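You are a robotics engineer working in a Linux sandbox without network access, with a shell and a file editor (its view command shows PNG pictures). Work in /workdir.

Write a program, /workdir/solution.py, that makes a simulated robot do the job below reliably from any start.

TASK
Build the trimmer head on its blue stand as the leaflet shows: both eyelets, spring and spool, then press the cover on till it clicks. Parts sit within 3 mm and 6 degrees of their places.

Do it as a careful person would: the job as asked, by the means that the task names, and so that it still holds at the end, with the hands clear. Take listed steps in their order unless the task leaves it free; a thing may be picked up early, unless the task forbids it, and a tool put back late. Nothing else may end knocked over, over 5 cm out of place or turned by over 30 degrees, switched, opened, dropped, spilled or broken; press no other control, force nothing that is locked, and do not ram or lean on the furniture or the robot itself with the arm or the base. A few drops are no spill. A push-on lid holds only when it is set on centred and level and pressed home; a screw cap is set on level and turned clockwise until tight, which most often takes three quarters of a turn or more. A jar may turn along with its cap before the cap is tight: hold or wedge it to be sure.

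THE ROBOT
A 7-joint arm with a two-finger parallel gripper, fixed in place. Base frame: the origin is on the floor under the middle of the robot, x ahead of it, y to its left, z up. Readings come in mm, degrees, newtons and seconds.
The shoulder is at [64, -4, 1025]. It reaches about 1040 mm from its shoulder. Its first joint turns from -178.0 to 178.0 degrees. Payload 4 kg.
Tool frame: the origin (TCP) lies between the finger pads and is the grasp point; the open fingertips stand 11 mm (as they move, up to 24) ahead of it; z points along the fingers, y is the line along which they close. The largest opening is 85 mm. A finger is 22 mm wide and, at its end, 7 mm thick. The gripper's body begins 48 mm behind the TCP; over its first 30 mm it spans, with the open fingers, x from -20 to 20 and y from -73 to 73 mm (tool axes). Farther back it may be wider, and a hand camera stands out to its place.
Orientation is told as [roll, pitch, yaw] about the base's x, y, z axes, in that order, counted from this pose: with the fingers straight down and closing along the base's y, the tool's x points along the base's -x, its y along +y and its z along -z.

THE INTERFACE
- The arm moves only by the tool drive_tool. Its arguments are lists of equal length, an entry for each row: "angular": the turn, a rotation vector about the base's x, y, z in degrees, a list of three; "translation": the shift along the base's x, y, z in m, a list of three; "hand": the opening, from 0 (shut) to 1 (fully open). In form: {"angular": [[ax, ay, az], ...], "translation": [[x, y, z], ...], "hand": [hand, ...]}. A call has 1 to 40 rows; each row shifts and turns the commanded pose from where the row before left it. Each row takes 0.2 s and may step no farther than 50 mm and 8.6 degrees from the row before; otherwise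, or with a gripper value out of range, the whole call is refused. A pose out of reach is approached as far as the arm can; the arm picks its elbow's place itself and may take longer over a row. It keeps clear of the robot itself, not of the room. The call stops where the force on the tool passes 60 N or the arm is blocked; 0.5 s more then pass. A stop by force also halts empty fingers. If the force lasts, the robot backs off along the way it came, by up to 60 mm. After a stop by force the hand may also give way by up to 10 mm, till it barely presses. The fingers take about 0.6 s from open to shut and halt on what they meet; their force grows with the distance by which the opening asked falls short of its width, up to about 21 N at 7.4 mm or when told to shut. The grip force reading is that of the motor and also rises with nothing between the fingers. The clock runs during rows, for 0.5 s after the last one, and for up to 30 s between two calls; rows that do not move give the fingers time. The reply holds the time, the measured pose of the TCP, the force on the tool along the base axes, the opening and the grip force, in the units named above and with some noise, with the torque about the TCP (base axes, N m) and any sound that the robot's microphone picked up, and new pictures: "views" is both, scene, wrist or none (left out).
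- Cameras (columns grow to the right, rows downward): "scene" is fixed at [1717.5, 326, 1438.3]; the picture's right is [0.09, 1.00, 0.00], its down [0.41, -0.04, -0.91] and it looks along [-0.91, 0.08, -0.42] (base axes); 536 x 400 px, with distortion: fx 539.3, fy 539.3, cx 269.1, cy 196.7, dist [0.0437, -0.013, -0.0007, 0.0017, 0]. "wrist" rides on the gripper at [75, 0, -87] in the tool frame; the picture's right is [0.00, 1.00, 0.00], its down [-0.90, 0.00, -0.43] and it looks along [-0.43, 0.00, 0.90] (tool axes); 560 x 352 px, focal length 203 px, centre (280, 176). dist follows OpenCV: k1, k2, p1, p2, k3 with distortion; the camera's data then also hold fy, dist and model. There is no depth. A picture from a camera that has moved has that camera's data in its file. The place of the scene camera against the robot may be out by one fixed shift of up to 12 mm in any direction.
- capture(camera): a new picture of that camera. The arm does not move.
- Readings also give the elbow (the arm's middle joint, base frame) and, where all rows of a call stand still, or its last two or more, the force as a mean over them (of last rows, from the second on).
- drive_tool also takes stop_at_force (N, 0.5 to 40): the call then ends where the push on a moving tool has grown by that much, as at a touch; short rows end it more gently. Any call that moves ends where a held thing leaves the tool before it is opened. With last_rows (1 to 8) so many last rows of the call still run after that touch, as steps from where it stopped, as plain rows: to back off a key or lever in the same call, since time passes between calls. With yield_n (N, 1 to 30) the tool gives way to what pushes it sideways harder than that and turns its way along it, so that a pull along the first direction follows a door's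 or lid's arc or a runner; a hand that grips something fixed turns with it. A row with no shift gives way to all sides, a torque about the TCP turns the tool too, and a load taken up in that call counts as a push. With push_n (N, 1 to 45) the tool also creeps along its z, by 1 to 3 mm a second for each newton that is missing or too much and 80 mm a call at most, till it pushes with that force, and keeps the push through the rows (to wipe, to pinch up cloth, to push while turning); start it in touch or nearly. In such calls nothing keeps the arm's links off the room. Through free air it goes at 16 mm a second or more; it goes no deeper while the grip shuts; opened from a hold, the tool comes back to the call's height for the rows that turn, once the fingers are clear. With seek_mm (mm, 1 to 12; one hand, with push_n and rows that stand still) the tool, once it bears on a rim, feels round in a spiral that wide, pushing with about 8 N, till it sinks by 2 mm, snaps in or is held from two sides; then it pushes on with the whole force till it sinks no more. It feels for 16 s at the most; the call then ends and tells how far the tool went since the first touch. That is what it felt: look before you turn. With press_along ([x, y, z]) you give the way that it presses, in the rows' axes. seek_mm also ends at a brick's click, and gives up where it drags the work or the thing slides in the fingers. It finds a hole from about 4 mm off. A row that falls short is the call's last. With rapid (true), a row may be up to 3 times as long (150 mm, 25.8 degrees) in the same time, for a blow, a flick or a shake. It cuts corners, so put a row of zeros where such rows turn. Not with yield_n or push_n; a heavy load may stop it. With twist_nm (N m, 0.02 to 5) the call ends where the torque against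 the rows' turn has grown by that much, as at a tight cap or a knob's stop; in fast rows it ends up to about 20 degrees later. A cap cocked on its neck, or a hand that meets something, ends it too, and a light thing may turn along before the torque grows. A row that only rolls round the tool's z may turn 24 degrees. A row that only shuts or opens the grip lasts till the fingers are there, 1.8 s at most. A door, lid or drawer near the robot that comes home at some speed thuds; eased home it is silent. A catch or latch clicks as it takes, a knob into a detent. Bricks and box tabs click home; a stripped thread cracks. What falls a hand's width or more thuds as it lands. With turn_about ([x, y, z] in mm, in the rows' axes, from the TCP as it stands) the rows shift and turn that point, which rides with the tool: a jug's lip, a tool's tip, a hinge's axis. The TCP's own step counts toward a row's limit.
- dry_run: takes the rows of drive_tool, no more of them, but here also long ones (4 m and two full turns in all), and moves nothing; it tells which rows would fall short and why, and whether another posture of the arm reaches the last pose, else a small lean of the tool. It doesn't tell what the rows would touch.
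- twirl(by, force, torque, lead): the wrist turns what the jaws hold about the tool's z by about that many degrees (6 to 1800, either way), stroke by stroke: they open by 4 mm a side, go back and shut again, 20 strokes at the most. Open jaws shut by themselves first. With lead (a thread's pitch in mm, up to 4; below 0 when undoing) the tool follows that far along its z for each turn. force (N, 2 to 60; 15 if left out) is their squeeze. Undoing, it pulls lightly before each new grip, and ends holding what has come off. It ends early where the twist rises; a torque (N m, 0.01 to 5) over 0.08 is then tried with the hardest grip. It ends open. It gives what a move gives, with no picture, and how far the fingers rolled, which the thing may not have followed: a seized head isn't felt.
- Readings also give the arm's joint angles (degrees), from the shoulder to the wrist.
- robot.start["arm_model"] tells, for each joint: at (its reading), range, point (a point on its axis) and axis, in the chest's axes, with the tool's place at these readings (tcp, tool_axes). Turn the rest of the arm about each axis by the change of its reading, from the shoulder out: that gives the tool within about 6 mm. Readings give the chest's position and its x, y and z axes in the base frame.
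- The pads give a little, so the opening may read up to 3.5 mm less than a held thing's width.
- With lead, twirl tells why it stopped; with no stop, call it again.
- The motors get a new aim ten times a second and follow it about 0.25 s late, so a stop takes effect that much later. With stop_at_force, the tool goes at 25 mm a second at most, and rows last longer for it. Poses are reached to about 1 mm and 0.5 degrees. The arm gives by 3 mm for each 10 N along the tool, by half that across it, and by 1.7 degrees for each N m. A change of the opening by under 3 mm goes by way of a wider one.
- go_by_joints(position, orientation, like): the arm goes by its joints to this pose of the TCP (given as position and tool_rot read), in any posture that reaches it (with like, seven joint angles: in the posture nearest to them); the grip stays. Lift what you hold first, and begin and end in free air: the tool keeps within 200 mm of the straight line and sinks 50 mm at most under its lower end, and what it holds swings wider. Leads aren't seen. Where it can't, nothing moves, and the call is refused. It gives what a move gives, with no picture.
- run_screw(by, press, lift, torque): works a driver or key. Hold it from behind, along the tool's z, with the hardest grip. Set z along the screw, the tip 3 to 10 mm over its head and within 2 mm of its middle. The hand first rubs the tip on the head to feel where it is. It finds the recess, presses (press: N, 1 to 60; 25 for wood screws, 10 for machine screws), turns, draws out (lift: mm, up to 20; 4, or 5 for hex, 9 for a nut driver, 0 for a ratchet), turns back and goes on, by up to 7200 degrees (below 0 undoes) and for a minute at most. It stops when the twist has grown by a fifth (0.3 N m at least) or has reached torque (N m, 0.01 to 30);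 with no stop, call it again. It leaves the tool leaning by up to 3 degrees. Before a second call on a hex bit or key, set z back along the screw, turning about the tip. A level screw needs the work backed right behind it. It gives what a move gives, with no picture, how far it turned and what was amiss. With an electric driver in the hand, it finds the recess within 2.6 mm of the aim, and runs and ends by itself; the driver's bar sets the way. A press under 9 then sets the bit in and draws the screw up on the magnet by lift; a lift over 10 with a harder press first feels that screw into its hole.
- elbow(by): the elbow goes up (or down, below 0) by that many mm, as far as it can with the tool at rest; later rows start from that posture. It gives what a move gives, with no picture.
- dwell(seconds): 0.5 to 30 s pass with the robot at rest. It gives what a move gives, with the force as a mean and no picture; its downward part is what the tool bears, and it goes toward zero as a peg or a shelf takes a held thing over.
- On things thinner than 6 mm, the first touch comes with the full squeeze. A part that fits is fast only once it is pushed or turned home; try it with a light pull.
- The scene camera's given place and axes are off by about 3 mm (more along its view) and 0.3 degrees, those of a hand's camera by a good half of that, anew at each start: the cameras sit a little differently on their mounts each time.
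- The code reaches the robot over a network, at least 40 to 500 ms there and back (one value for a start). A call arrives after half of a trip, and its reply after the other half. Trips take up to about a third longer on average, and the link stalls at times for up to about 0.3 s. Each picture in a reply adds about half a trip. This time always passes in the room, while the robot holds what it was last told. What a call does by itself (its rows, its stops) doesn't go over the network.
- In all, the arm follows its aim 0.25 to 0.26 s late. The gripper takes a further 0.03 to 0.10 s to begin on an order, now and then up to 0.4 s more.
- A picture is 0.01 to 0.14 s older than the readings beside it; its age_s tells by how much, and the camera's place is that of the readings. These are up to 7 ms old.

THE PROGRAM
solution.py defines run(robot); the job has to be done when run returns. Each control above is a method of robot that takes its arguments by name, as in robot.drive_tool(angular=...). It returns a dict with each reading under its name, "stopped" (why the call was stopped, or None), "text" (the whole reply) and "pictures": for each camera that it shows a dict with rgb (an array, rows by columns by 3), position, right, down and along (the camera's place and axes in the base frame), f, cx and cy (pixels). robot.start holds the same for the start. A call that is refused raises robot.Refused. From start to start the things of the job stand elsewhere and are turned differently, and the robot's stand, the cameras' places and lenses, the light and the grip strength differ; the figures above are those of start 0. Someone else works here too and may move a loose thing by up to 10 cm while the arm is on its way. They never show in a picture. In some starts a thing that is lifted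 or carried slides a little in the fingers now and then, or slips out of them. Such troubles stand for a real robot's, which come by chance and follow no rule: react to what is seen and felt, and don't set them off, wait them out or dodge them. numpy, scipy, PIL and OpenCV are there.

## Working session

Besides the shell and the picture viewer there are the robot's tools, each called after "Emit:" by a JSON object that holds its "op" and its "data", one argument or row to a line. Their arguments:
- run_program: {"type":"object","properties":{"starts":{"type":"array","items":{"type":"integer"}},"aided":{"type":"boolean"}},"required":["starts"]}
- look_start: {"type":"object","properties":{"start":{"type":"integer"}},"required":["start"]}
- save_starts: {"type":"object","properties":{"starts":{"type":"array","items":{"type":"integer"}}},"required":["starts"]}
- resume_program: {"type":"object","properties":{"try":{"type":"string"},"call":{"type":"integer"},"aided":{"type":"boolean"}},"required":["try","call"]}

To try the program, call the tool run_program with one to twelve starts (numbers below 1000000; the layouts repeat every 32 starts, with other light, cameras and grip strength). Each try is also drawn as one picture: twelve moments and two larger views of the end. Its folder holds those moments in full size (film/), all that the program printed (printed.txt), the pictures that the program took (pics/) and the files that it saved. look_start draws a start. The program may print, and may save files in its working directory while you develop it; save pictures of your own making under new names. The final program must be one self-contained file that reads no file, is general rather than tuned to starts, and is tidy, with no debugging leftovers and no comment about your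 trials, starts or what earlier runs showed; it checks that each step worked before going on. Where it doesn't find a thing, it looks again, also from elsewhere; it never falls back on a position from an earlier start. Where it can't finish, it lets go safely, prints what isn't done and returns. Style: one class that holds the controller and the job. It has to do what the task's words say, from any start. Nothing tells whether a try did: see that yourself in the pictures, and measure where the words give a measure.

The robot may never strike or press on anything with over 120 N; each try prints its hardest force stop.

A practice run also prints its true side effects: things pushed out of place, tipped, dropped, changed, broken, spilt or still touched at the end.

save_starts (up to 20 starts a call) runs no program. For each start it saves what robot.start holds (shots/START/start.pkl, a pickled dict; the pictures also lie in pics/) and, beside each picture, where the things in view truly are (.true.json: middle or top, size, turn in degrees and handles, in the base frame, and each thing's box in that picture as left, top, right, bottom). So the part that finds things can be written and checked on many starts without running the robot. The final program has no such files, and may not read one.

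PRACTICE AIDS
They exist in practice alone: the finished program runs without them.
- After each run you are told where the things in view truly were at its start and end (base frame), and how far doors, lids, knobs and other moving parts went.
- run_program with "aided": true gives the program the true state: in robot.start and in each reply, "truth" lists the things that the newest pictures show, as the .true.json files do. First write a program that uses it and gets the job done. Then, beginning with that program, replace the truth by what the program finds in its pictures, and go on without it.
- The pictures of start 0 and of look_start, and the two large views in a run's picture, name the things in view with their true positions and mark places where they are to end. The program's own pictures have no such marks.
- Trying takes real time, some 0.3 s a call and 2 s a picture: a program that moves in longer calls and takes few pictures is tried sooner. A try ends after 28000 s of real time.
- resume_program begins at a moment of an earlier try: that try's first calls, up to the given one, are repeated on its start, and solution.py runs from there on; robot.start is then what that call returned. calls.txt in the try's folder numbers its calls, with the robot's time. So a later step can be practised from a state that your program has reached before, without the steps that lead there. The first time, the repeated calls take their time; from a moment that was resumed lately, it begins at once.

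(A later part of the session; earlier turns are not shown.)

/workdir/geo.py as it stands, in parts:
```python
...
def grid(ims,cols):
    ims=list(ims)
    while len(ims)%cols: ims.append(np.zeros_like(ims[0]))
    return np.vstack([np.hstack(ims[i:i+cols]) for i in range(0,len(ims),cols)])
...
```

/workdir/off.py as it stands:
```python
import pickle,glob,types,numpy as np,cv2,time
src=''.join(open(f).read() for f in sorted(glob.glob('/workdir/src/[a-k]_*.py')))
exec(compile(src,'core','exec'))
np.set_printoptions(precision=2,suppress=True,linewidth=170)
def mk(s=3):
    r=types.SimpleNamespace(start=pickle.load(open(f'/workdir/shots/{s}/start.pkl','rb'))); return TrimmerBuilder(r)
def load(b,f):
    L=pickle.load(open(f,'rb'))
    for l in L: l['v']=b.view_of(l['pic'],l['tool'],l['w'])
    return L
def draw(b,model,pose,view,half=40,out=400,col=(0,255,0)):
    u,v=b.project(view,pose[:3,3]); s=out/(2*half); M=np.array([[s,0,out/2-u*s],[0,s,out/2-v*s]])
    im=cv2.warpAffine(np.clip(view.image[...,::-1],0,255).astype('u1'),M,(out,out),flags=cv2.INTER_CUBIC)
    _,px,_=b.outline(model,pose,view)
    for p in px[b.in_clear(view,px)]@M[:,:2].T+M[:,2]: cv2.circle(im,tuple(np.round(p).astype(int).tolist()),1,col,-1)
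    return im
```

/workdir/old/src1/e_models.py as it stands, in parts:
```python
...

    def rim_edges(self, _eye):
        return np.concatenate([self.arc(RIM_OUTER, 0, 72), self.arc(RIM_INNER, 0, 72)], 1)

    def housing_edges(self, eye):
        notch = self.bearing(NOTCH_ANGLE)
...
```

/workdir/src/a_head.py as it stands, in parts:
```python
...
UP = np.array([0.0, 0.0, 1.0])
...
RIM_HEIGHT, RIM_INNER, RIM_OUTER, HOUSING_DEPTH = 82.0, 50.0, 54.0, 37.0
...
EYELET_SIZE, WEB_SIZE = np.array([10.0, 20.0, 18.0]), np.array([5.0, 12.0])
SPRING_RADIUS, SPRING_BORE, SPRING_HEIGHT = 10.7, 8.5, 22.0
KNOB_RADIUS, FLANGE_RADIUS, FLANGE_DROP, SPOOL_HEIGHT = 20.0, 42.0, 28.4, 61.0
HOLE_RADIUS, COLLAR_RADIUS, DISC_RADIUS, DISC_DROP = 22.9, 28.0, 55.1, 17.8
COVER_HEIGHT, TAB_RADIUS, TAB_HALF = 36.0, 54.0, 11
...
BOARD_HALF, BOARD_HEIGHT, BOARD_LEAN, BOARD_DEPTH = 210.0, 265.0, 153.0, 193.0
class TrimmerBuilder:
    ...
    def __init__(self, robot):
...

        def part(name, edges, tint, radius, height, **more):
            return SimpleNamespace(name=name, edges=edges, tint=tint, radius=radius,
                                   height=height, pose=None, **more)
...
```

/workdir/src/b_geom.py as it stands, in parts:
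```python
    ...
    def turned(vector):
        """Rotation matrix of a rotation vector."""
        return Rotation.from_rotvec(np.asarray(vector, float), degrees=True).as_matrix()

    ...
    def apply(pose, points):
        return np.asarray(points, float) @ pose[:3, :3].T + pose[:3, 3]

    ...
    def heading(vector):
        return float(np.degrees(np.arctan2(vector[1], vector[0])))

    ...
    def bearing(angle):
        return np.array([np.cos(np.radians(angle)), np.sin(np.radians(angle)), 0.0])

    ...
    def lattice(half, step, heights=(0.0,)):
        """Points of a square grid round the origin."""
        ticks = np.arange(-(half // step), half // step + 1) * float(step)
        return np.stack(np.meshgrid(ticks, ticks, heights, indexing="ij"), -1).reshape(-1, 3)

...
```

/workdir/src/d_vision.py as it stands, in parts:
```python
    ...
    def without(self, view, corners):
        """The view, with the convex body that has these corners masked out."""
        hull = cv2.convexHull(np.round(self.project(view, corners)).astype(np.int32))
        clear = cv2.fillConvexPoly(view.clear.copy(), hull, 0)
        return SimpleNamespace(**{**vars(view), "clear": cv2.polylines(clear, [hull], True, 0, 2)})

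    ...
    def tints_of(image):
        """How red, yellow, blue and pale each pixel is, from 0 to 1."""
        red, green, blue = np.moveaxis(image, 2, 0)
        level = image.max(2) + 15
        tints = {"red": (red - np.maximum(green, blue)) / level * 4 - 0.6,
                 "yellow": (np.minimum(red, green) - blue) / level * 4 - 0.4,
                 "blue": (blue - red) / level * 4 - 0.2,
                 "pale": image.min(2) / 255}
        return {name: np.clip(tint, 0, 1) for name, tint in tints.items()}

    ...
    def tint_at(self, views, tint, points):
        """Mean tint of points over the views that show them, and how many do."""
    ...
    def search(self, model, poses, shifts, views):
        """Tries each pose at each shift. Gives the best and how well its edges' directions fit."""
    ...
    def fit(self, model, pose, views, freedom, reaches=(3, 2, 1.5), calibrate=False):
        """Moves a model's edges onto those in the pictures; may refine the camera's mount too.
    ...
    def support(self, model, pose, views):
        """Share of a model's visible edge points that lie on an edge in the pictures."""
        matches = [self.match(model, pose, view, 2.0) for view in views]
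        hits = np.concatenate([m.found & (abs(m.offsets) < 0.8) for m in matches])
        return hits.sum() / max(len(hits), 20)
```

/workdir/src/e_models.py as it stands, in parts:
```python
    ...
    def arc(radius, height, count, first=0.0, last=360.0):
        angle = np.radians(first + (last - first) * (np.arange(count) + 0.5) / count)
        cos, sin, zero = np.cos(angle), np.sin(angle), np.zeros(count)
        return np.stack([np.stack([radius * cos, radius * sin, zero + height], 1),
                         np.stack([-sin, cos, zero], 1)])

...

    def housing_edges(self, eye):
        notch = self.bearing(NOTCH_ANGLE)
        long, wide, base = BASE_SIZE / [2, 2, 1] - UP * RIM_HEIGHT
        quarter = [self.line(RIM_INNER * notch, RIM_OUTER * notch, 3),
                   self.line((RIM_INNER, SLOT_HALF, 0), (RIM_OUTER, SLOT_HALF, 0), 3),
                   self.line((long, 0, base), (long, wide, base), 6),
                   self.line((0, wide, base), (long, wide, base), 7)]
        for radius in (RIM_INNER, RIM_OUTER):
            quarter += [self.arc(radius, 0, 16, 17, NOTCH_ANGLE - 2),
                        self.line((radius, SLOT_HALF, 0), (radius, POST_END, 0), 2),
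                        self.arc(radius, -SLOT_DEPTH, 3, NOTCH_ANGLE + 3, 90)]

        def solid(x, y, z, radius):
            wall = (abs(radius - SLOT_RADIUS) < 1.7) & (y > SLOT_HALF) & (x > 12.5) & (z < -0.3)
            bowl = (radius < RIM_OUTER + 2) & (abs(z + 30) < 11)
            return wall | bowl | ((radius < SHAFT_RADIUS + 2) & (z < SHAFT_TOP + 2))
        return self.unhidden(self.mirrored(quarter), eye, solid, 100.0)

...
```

View /workdir/v/a.png

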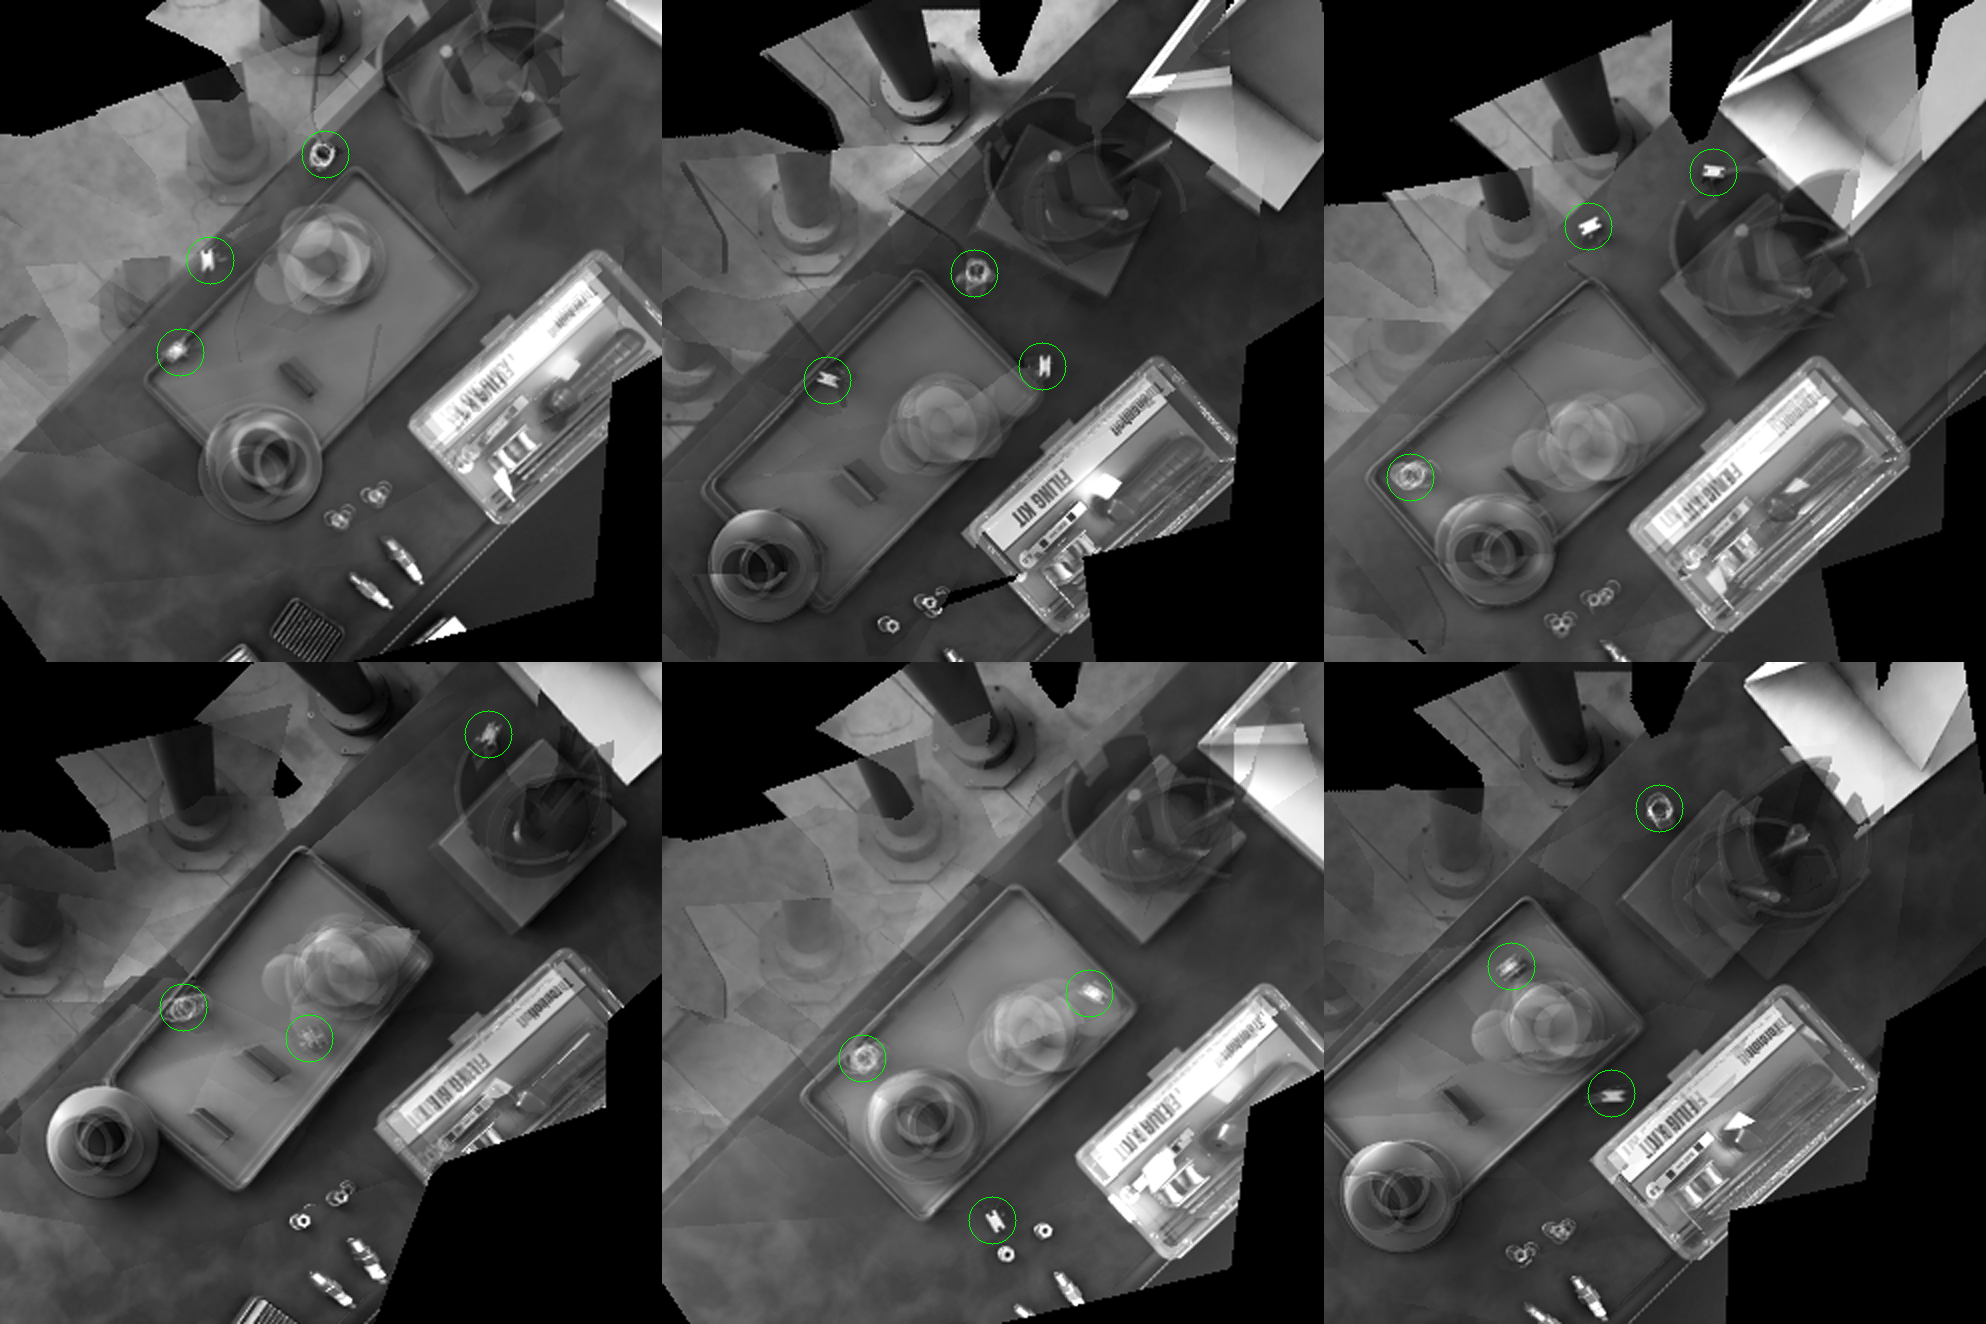

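```bash
cd /workdir && python - <<'E'
s=open('src/d_vision.py').read()
s=s.replace('''        """How red, yellow, blue and pale each pixel is, from 0 to 1."""
        red, green, blue = np.moveaxis(image, 2, 0)
        level = image.max(2) + 15
''','''        """How red, yellow, blue, pale and shiny each pixel is, from 0 to 1."""
        red, green, blue = np.moveaxis(image, 2, 0)
        level, pale = image.max(2) + 15, image.min(2) / 255
''').replace('''"pale": image.min(2) / 255}''','''"pale": pale,
                 "shiny": cv2.morphologyEx(pale, cv2.MORPH_GRADIENT, np.ones((3, 3))) * 4 - 0.15}''')
open('src/d_vision.py','w').write(s)
s=open('src/a_head.py').read()
a=s.index('        def part(name')
s=s[:a]+'''        def part(name, edges, tint, rings, **more):
            """`rings` are the radii and heights of circles that enclose it."""
            return SimpleNamespace(name=name, edges=edges, tint=tint, rings=rings, pose=None,
                                   radius=rings[-1][0], height=-rings[-1][1], **more)
        self.housing = part("housing", self.housing_edges, "red",
                            [(RIM_OUTER, 0), (RIM_OUTER, -HOUSING_DEPTH)],
                            yaws=range(0, 180, 10), tilts=0)
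        self.eyelet = part("eyelet", self.eyelet_edges, "shiny",
                           [(11.2, 0), (11.2, -EYELET_SIZE[2])],
                           yaws=range(0, 180, 12), tilts=0)
        self.spring = part("spring", self.spring_edges, "shiny",
                           [(SPRING_RADIUS, 0), (SPRING_RADIUS, -SPRING_HEIGHT)],
                           yaws=[0], tilts=0)
        self.spool = part("spool", self.spool_edges, "pale",
                          [(KNOB_RADIUS + 1.5, 0), (FLANGE_RADIUS, -FLANGE_DROP),
                           (FLANGE_RADIUS, -SPOOL_HEIGHT)],
                          yaws=[0], tilts=3)
        self.cover = part("cover", self.cover_edges, "yellow",
                          [(COLLAR_RADIUS, 0), (DISC_RADIUS, 3 - DISC_DROP),
                           (DISC_RADIUS, -COVER_HEIGHT)],
                          yaws=[0], tilts=6)
'''
open('src/a_head.py','w').write(s)
E
cat > src/f_find.py <<'E'

    # ------------------------------------------------------- finding things

    def hull(self, part, pose):
        """Points that enclose a part."""
        return self.apply(pose, np.concatenate([self.arc(*ring, 16)[0] for ring in part.rings]))

    def blobs(self, part, views, centre, half, count):
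        """Points level with `centre` and round it that stand out in the part's tint and size."""
        step = max(2, round(part.radius / 10))
        points = centre + self.lattice(half, step)
        tint, seen = self.tint_at(views, part.tint, points)
        side = round(len(points) ** 0.5)
        tint, seen = (np.float32(layer).reshape(side, side) for layer in (tint, seen > 0))
        radii = np.linalg.norm(self.lattice(15, 1), axis=1).reshape(31, 31) * step

        def mean(inner, outer):
            ring = np.float32((radii >= inner) & (radii < outer))
            ring /= ring.sum()
            return cv2.filter2D(tint, -1, ring) / np.maximum(cv2.filter2D(seen, -1, ring), 0.6)
        around = mean(part.radius + 8, part.radius + 20)
        merit = mean(0, part.radius) - around * (2 if part.tint == "shiny" else 1)
        peak = merit == cv2.dilate(merit, np.uint8(radii < 1.5 * part.radius))
        merit = (merit * peak).ravel()
        return [(points[k], merit[k]) for k in np.argsort(-merit)[:count] if merit[k] > 0.02]

    def find_bench(self, views):
        """Height of the bench, from where the views agree on the red housing."""
        found = []
        for height in self.shoulder[2] - np.arange(40, 330, 15):
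            centre = self.shoulder * [1, 1, 0] + self.bearing(self.home) * 500 + UP * height
            found += [self.search(self.rim_edges, [self.pose(point)], self.lattice(12, 3), views)
                      for point, _ in self.blobs(self.housing, views, centre, 600, 3)]
        pose, score = max(found, key=lambda guess: guess[1], default=(None, 0))
        if score < 0.3:
            raise RuntimeError("the housing is not in sight")
        self.bench = self.fit(self.rim_edges, pose, views, [5, 5, 10, 0, 0, 0])[2, 3] - RIM_HEIGHT

    def find_board(self, views):
        """The leaflet's pose: a board that is white within and not around. None if not seen."""
        white = 0.7 * np.percentile([view.tints["pale"] for view in views], 98.5)
        for view in views:
            view.tints["white"] = cv2.morphologyEx(np.float32(view.tints["pale"] > white),
                                                   cv2.MORPH_CLOSE, np.ones((25, 25)))
        spots = np.array(list(product((-1.1, -0.93, -0.3, 0.3, 0.93, 1.1),
                                      (-0.1, 0.06, 0.35, 0.65, 0.95, 1.06))))
        within = (abs(spots[:, 0]) < 1) & (abs(spots[:, 1] - 0.5) < 0.5)
        spots = spots[:, [0, 1, 1]] * [BOARD_HALF, BOARD_LEAN, BOARD_HEIGHT]

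        def best(yaw, feet):
            tint, seen = self.tint_at(views, "white", spots @ self.turned(UP * -yaw) + feet[:, None])
            merits = (np.where(within, 2 * tint - 1, -tint) * seen).sum(1)
            return merits.max(), yaw, feet[merits.argmax()]
        feet = self.shoulder * [1, 1, 0] + self.lattice(900, 24, [self.bench])
        rough = [best(yaw, feet[(feet - self.shoulder) @ self.bearing(yaw + 90) > 250])
                 for yaw in range(0, 360, 8)]
        fine = [best(yaw + turn, foot + self.lattice(30, 5)) for turn in range(-6, 7, 2)
                for _, yaw, foot in sorted(rough, key=lambda guess: -guess[0])[:3]]
        poses = [self.pose(foot, yaw) for _, yaw, foot in sorted(fine, key=lambda g: -g[0])[:8]]
        pose, _ = self.search(self.board_edges, poses, self.lattice(20, 2), views)
        pose = self.fit(self.board_edges, pose, views, [9, 9, 9, 0, 0, 3], (8, 5, 3, 2))
        return pose if self.support(self.board_edges, pose, views) > 0.5 else None

    def unmasked(self, views, parts):
        """The views without the leaflet and those parts."""
        bodies = [self.hull(part, part.pose) for part in parts if part.pose is not None]
        if self.board is not None:
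            bodies.append(self.apply(self.board, [
                (side * BOARD_HALF, y, z) for side in (1, -1)
                for y, z in ((0, 0), (BOARD_DEPTH, 0), (BOARD_LEAN, BOARD_HEIGHT))]))
        for body in bodies:
            views = [self.without(view, body) for view in views]
        return views

    def guesses(self, part, views, centre, half):
        """Poses at which the views may show the part and their merits, the likeliest first."""
        small = part.radius < 20
        top = self.bench + (RIM_HEIGHT if part is self.housing else part.height + 2)
        shifts = self.lattice(6, 1.5) if small else self.lattice(12, 3, (-4, 0, 4, 8))
        count = 3 if part is self.housing else 15
        found = []
        for point, merit in self.blobs(part, views, np.append(centre[:2], top - part.height / 3),
                                       half, count):
            poses = [self.pose(np.append(point[:2], top), yaw) for yaw in part.yaws]
            pose, score = self.search(part.edges, poses, shifts, views)
            found.append((pose, score + merit * small / 2))
        return sorted(found, key=lambda guess: -guess[1])
E
python - <<'E'
s=open('/workdir/src/e_models.py').read()
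s=s.replace('''    def housing_edges''','''    def rim_edges(self, _eye):
        return np.concatenate([self.arc(RIM_OUTER, 0, 48), self.arc(RIM_INNER, 0, 24)], 1)

    def housing_edges''')
open('/workdir/src/e_models.py','w').write(s)
E
cat > t.py <<'E'
from off import *
import sys
for s in map(int,sys.argv[1:]):
    b=mk(s); L=load(b,f'runs/010_start{s}/log.pkl'); V=[l['v'] for l in L]
    T=lambda n,R:{tuple(t['centre']):t for l in R for t in l['truth'] if n in t['name']}
    t0=time.time(); b.find_bench(V[:4]); t1=time.time(); b.board=b.find_board(V[:4]); t2=time.time()
    print(s,'bench %.1f'%b.bench,'%.1fs %.1fs'%(t1-t0,t2-t1),end=' ')
    if b.board is None: print('no board',end='')
    else:
      print('sup %.2f'%b.support(b.board_edges,b.board,V[:4]),end='')
      for t in T('leaf',L).values(): print(b.apply(b.board,[0,96.5,133])-t['centre'],'%.1f'%(b.heading(b.board[:3,0])-t['yaw']),end='')
    c=b.shoulder+b.bearing(b.home)*500
    for p,n in((b.housing,'stand'),(b.cover,'cover'),(b.spool,'spool'),(b.eyelet,'eyelet'),(b.spring,'spring')):
        sm=p.radius<20; R=L[4:] if sm else L[:4]; t0=time.time()
        G=b.guesses(p,b.unmasked([l['v'] for l in R],[b.housing,b.cover,b.spool]),c,600); tt=np.array(list(T(n,R)))
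        p.pose=G[0][0]
        print('\n   ' if p is b.eyelet else '|',n[:3],'%.0fs'%(time.time()-t0),' '.join('%.2f%s'%(sc,'*' if np.linalg.norm(tt[:,:2]-P[:2,3],axis=1).min()<7 else '') for P,sc in G[:7 if sm else 2]),end=' ')
    print()
E
export OMP_NUM_THREADS=1 OPENBLAS_NUM_THREADS=1; (python t.py 1 3 4 5 6 7 > o1 2>&1 & python t.py 8 10 11 12 13 15 > o2 2>&1; wait); cat o1 o2
```

```text
1 bench 799.2 2.9s 1.2s sup 1.00[ 0.2  -3.29  3.88] 0.3| sta 2s 0.65* 0.25 | cov 0s 0.81* 0.25 | spo 0s 0.80* 0.45 
    eye 2s 0.71* 0.67* 0.67 0.67 0.65 0.59 0.57 | spr 1s 1.08* 0.47 0.44 0.44 0.44 0.42 0.39 
3 bench 799.7 2.7s 1.2s sup 0.86[-1.87 -1.64  3.93] 0.4| sta 1s 0.75* 0.09 | cov 0s 0.91* 0.23 | spo 0s 0.79* 0.46 
    eye 2s 0.91* 0.87 0.78* 0.73 0.72 0.71 0.70 | spr 1s 0.88 0.87 0.67* 0.55 0.49 0.49 0.47 
4 bench 796.4 2.8s 1.1s sup 0.72[-1.36  0.53 -3.38] 0.2| sta 2s 0.64* 0.21 | cov 0s 0.84* 0.19 | spo 0s 0.66* 0.37 
    eye 2s 0.76* 0.72 0.64 0.61 0.60 0.60 0.59* | spr 1s 1.06* 0.65 0.62 0.60 0.55 0.45 0.43 
5 bench 798.0 2.7s 1.1s sup 0.83[ 0.29 -1.69  1.83] 0.3| sta 2s 0.68* 0.17 | cov 0s 0.80* 0.25 | spo 0s 0.66* 0.28 
    eye 2s 0.87 0.84 0.77* 0.76* 0.75 0.63 0.61 | spr 1s 1.10* 0.65 0.56 0.52 0.52 0.45 0.40 
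6 bench 799.5 2.8s 1.1s sup 0.97[ 1.63 -3.36  5.73] -0.1| sta 2s 0.71* 0.21 | cov 0s 0.38 0.17 | spo 0s 0.73* 0.36 
    eye 2s 0.89* 0.86* 0.68 0.64 0.50 0.44 0.39 | spr 1s 0.89* 0.48 0.45 0.34 0.33 0.33 0.28 
7 bench 798.2 2.7s 1.1s sup 0.82[-1.4  -1.28 -0.9 ] -0.3| sta 2s 0.69* 0.12 | cov 0s 0.82* 0.19 | spo 0s 0.75* 0.36 
    eye 2s 0.86* 0.76 0.70* 0.69 0.55 0.55 0.54 | spr 0s 1.02* 0.58 0.55 0.53 0.49 0.46 0.45 
8 bench 797.4 2.8s 1.1s sup 0.82[-1.38 -1.65 -1.53] 0.6| sta 2s 0.62* 0.24 | cov 0s 0.90* 0.24 | spo 0s 0.68* 0.29 
    eye 2s 0.85 0.80* 0.71 0.64 0.55 0.55 0.53 | spr 1s 0.80 0.79 0.69* 0.57 0.56 0.56 0.42 
10 bench 739.5 2.7s 1.2s sup 0.67[-22.03   0.74 -46.68] 0.3| sta 2s 0.48 0.34* | cov 0s 0.31 0.25 | spo 0s 0.47 0.41 
    eye 2s 0.74 0.72 0.67 0.64 0.62 0.52 0.49 | spr 1s 0.78 0.53 0.53 0.52 0.45 0.41 0.39 
11 bench 766.6 2.7s 1.2s sup 0.56[-11.24  11.47 -11.21] 0.8| sta 2s 0.41* 0.35 | cov 0s 0.42 0.27 | spo 0s 0.47* 0.25 
    eye 2s 0.91 0.83 0.75 0.68 0.66 0.60 0.48 | spr 1s 0.53 0.51 0.51 0.44 0.43 0.42 0.41 
12 bench 799.4 2.7s 1.1s sup 0.95[-0.25  1.59  4.7 ] -0.1| sta 1s 0.65* 0.12 | cov 0s 0.92* 0.30 | spo 0s 0.74* 0.34 
    eye 2s 0.75* 0.70* 0.70 0.66 0.66 0.65 0.54 | spr 1s 0.93* 0.72 0.70 0.55 0.55 0.48 0.45 
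13 bench 799.3 2.7s 1.1s sup 0.88[ 0.95 -1.34  2.03] -0.1| sta 2s 0.67* 0.26 | cov 0s 0.84* 0.22 | spo 0s 0.71* 0.37 
    eye 2s 0.81 0.80 0.77* 0.73 0.72* 0.64 0.60 | spr 1s 1.11* 0.70 0.59 0.58 0.44 0.42 0.41 
15 bench 798.6 2.7s 1.1s sup 0.92| sta 1s 0.70* 0.09 | cov 0s 0.89* 0.08 | spo 0s 0.69* 0.24 
    eye 2s 0.70* 0.68* 0.56 0.54 0.52 0.49 0.47 | spr 1s 1.06* 0.44 0.42 0.40 0.39 0.37 0.36 
```

```bash
cd /workdir && cat > t2.py <<'E'
from off import *
from geo import grid
for s in (10,11):
    b=mk(s); L=load(b,f'runs/010_start{s}/log.pkl'); V=[l['v'] for l in L][:4]
    print([t['centre'] for t in L[1]['truth'] if 'stand' in t['name']])
    R=[]
    for height in b.shoulder[2] - np.arange(40, 330, 15):
        centre = b.shoulder * [1, 1, 0] + b.bearing(b.home) * 500 + UP * height
        for point, m in b.blobs(b.housing, V, centre, 600, 3):
            p,sc=b.search(b.rim_edges, [b.pose(point)], b.lattice(12, 3), V); R.append((sc,m,p[:3,3],b.tint_at(V,'red',p[:3,3][None])[1]))
    for r in sorted(R,key=lambda r:-r[0])[:6]: print('%.2f %.2f'%r[:2],*r[2:])
b=mk(6); L=load(b,f'runs/010_start6/log.pkl')
print([[t['centre'] for t in l['truth'] if 'cover' in t['name']] for l in L])
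cv2.imwrite('v/a.png',grid([np.hstack([l['pic']['rgb'][...,::-1],cv2.cvtColor((l['v'].tints['yellow']*255).astype('u1'),8)]) for l in L[:4]],2))
E
python t2.py
```

```text
[[485.0, 292.0, 846.0]]
0.86 0.24 [786.75 -43.91 819.9 ] [3]
0.69 0.72 [482.75 295.09 879.9 ] [3]
0.69 0.22 [778.75 -40.91 834.9 ] [3]
0.68 0.24 [796.75 -49.91 804.9 ] [3]
0.61 0.63 [482.75 291.09 849.9 ] [3]
0.58 0.70 [482.75 286.09 864.9 ] [3]
[[530.0, 426.0, 846.0]]
0.71 0.70 [526.27 425.45 849.8 ] [4]
0.63 0.84 [530.27 432.45 879.8 ] [3]
0.54 0.60 [526.27 435.45 834.8 ] [4]
0.52 0.74 [526.27 420.45 864.8 ] [3]
0.52 0.77 [528.27 421.45 894.8 ] [3]
0.42 0.35 [126.27 942.45 834.8 ] [0]
[[[725.0, 110.0, 821.0]], [[725.0, 110.0, 821.0]], [[725.0, 110.0, 821.0]], [[725.0, 110.0, 821.0]], [[725.0, 110.0, 821.0]], [[725.0, 110.0, 821.0]], [[725.0, 110.0, 821.0]], [[725.0, 110.0, 821.0]], [[725.0, 110.0, 821.0]], [[725.0, 110.0, 821.0]]]
```

View /workdir/v/a.png

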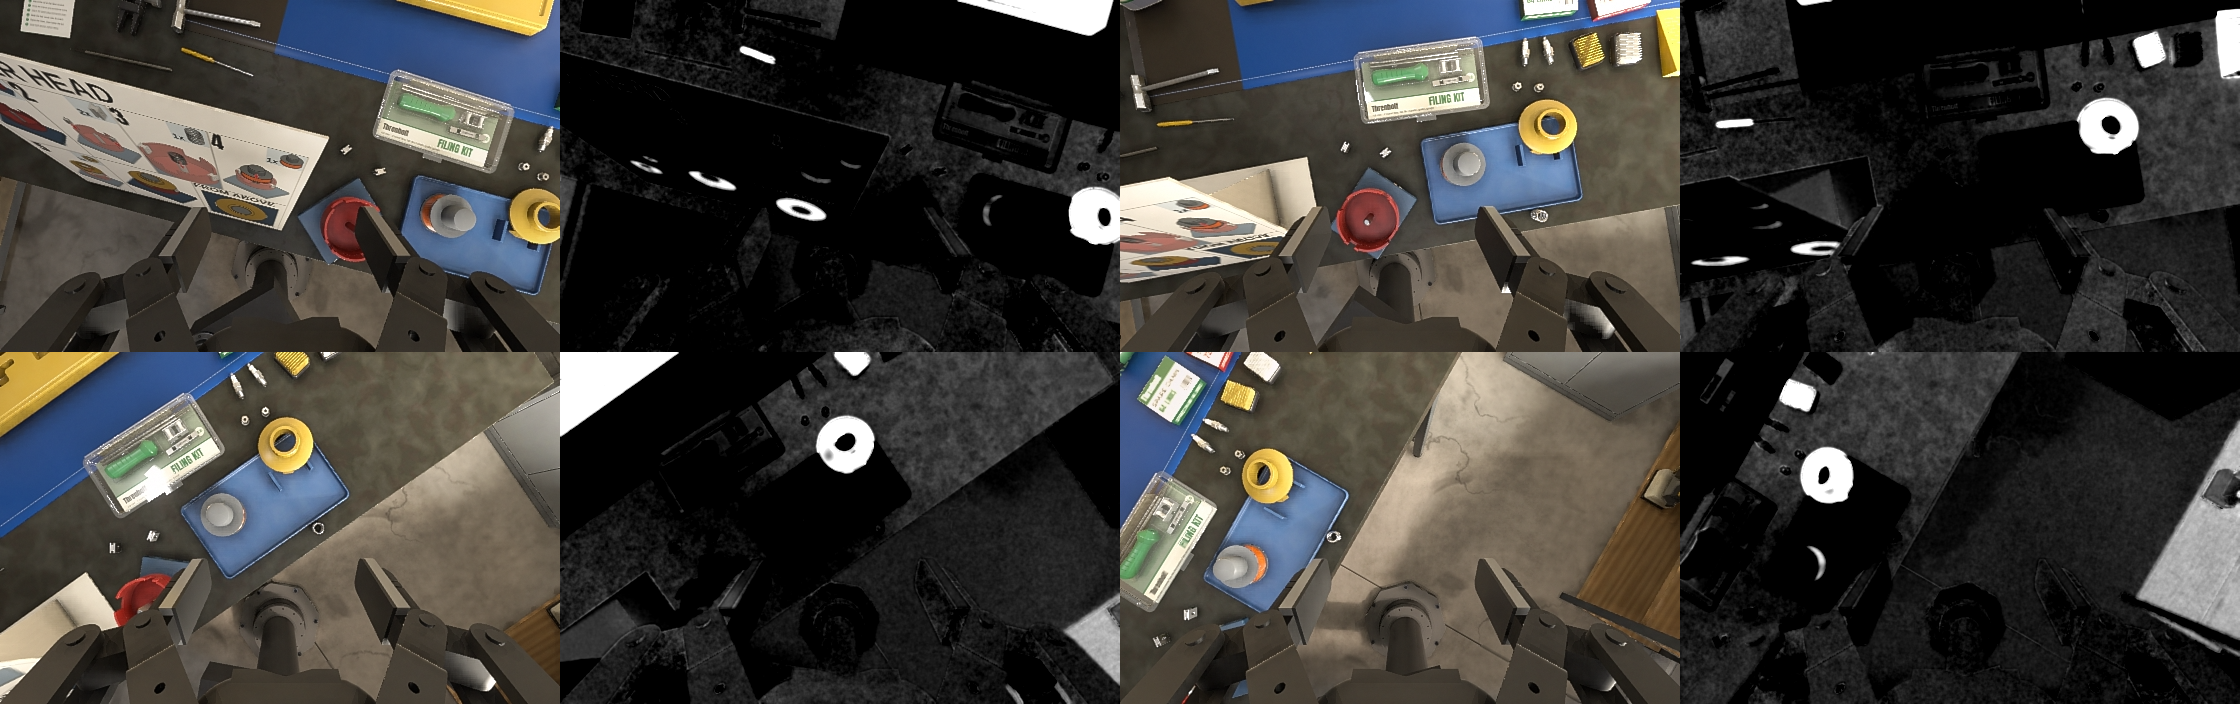

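```bash
cd /workdir && cat > t2.py <<'E'
from off import *
b=mk(6); L=load(b,f'runs/010_start6/log.pkl'); V=[l['v'] for l in L][:4]
c=b.shoulder+b.bearing(b.home)*500; c[2]=826
for p,m in b.blobs(b.cover,V,c,600,15): print(p,m)
b.bench=800; b.board=b.find_board(V)
print([int(v.clear.sum()) for v in V],[int(v.clear.sum()) for v in b.unmasked(V,[])])
print([(p[:3,3],round(s,2)) for p,s in b.guesses(b.cover,V,c,600)[:3]])
E
python t2.py
```

```text
[701.89 672.35 826.  ] 0.7253066
[701.89 102.35 826.  ] 0.48790523
[233.89 438.35 826.  ] 0.22702965
[293.89 726.35 826.  ] 0.120099016
[425.89 840.35 826.  ] 0.09898813
[-192.11  666.35  826.  ] 0.09637362
[ 65.89 552.35 826.  ] 0.09564079
[701.89 -65.65 826.  ] 0.08738877
[461.89 744.35 826.  ] 0.059351496
[ 77.89 858.35 826.  ] 0.046945106
[-12.11 966.35 826.  ] 0.046311185
[155.89 924.35 826.  ] 0.037822686
[587.89 -53.65 826.  ] 0.037332006
[677.89 378.35 826.  ] 0.02920881
[401.89  96.35 826.  ] 0.026165098
[144771, 145533, 146517, 146766] [113028, 128959, 141602, 146766]
[(array([713.89, 105.35, 846.  ]), np.float64(0.38)), (array([-201.11,  675.35,  842.  ]), np.float64(0.17)), (array([152.89, 915.35, 834.  ]), np.float64(0.16))]
```

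```bash
cd /workdir && cat > t2.py <<'E'
from off import *
b=mk(6); L=load(b,f'runs/010_start6/log.pkl'); V=[l['v'] for l in L][:4]
P=np.array([725,110,826.])+b.lattice(120,1); n=241
ims=[(b.tint_at(W,'yellow',P)[0].reshape(n,n)*255).astype('u1') for W in [[v] for v in V]+[V]]
cv2.imwrite('v/a.png',np.hstack(ims))
print([(l['t'],l['tool'][:3,3],np.array(l['pic']['position']),l['pic'].get('age_s')) for l in L[:4]])
E
python t2.py
```

```text
[(6.8, array([ 299.2,  417.3, 1124.1]), array([ 315.1,  443. , 1235.3]), 0.018), (11.1, array([ 452.1,  276.2, 1123.8]), array([ 478.3,  292.6, 1234.9]), 0.021), (14.1, array([ 531.6,   82.3, 1122.7]), array([ 563.3,   86.4, 1233.8]), 0.032), (16.9, array([ 524.3, -119.8, 1123.7]), array([ 554.4, -129.4, 1234.7]), 0.027)]
```

View /workdir/v/a.png

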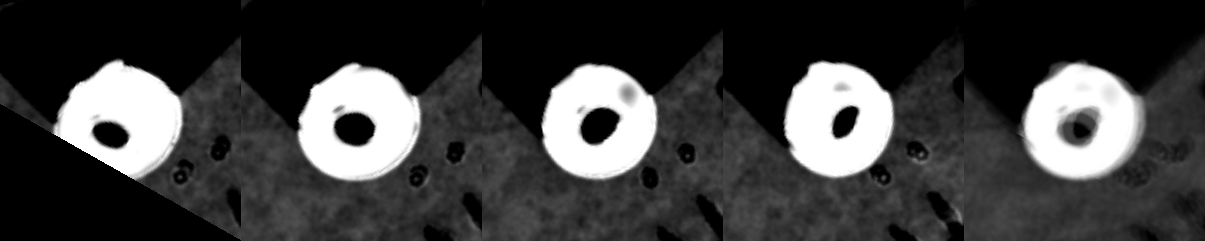

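```bash
cd /workdir && cat > t2.py <<'E'
from off import *
for s in range(16):
    b=mk(s); print(s,round(b.home),b.position,b.reading['tool_rot'],b.shoulder,b.reading['joint angles'], np.array(b.reading['pictures']['scene']['position']))
E
python t2.py
```

```text
0 46 [ 291.1  238.3 1140.6] [0.0, 0.0, 0.0] [  60.1    0.  1024.7] [45.6, 2.4, 0.0, 86.7, 0.0, 90.9, 134.4] [1717.5  326.  1438.3]
1 46 [ 333.7  283.5 1055. ] [0.0, 0.0, 0.0] [  60.1    0.1 1024.8] [46.0, 12.0, 0.3, 91.2, -0.1, 76.8, 134.3] [ 488.2 -512.  1490.7]
2 51 [ 344.8  355.  1056.2] [0.1, 0.0, 0.0] [  60.1   -0.1 1024.8] [52.0, 20.1, 1.4, 79.8, -0.6, 80.1, 129.4] [ 401.8 1156.7 1625.1]
3 37 [ 386.1  249.7 1137.5] [0.0, 0.0, 0.0] [  60.    -0.1 1024.9] [30.7, 13.6, -8.9, 74.2, 2.1, 92.3, 140.7] [ 469.  1236.2 1501.9]
4 42 [ 429.   333.3 1070.7] [0.0, 0.0, 0.0] [  59.8   -0.1 1024.7] [41.0, 26.0, -1.6, 68.3, 0.7, 85.8, 137.5] [ 673.5 -551.3 1611.7]
5 41 [ 387.7  282.8 1086.4] [0.0, 0.0, 0.0] [  60.1    0.1 1024.8] [40.5, 16.6, -0.2, 79.3, 0.1, 84.1, 139.4] [-345.6  324.9 1459.7]
6 85 [  90.7  364.9 1101.9] [0.0, 0.0, 0.0] [  60.1    0.1 1024.6] [84.9, 7.3, -0.1, 88.3, 0.0, 84.4, 95.0] [ 319.6 1032.2 1643.8]
7 15 [ 421.5   98.8 1090.9] [0.0, 0.0, 0.0] [  60.1    0.1 1024.6] [-35.7, 21.2, -72.0, 87.3, 20.2, 86.1, 143.5] [ 318.2 1198.9 1195.7]
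8 47 [ 346.1  302.6 1078.3] [0.0, 0.0, 0.0] [  60.     0.  1024.7] [43.4, 14.6, -4.0, 83.5, 1.0, 81.9, 132.6] [1781.3   12.6 1182.1]
9 75 [ 151.3  344.3 1103. ] [0.0, 0.0, 0.0] [  59.9    0.  1024.8] [74.4, 5.9, -0.6, 89.7, 0.1, 84.4, 105.0] [1614.   184.9 1632.6]
10 -31 [ 480.3 -254.4 1051.2] [0.0, 0.0, 0.0] [  60.     0.  1024.9] [-9.4, 27.5, 37.0, 73.8, -16.2, 83.9, -135.1] [ 512.4  904.  1713.8]
11 67 [ 211.8  364.3 1065. ] [0.1, 0.0, 0.0] [  60.    -0.1 1024.8] [65.8, 11.9, -1.6, 89.5, 0.3, 78.6, 112.4] [1436.   368.  1280.1]
12 2 [ 460.    11.3 1059.4] [0.0, -0.1, 0.0] [  60.1    0.  1024.8] [-46.0, 29.0, -74.9, 88.0, 28.0, 84.4, 150.2] [-369.9  506.4 1491.6]
13 47 [ 316.2  275.1 1119. ] [0.0, 0.0, 0.0] [  60.2    0.1 1024.6] [46.9, 8.5, 0.1, 83.8, 0.0, 87.7, 133.2] [1777.1  -93.9 1189.8]
14 17 [ 524.3  142.6 1077.8] [0.0, 0.0, 0.0] [  60.3   -0.1 1024.8] [-8.4, 30.6, -46.2, 68.6, 21.5, 89.2, 146.2] [ 667.5 -632.6 1508.1]
15 81 [ 116.1  357.8 1124.3] [0.0, 0.0, 0.0] [  60.    -0.1 1024.9] [80.0, 6.6, -0.9, 85.1, 0.1, 88.4, 99.1] [ 454.5 -743.7 1449.8]
```

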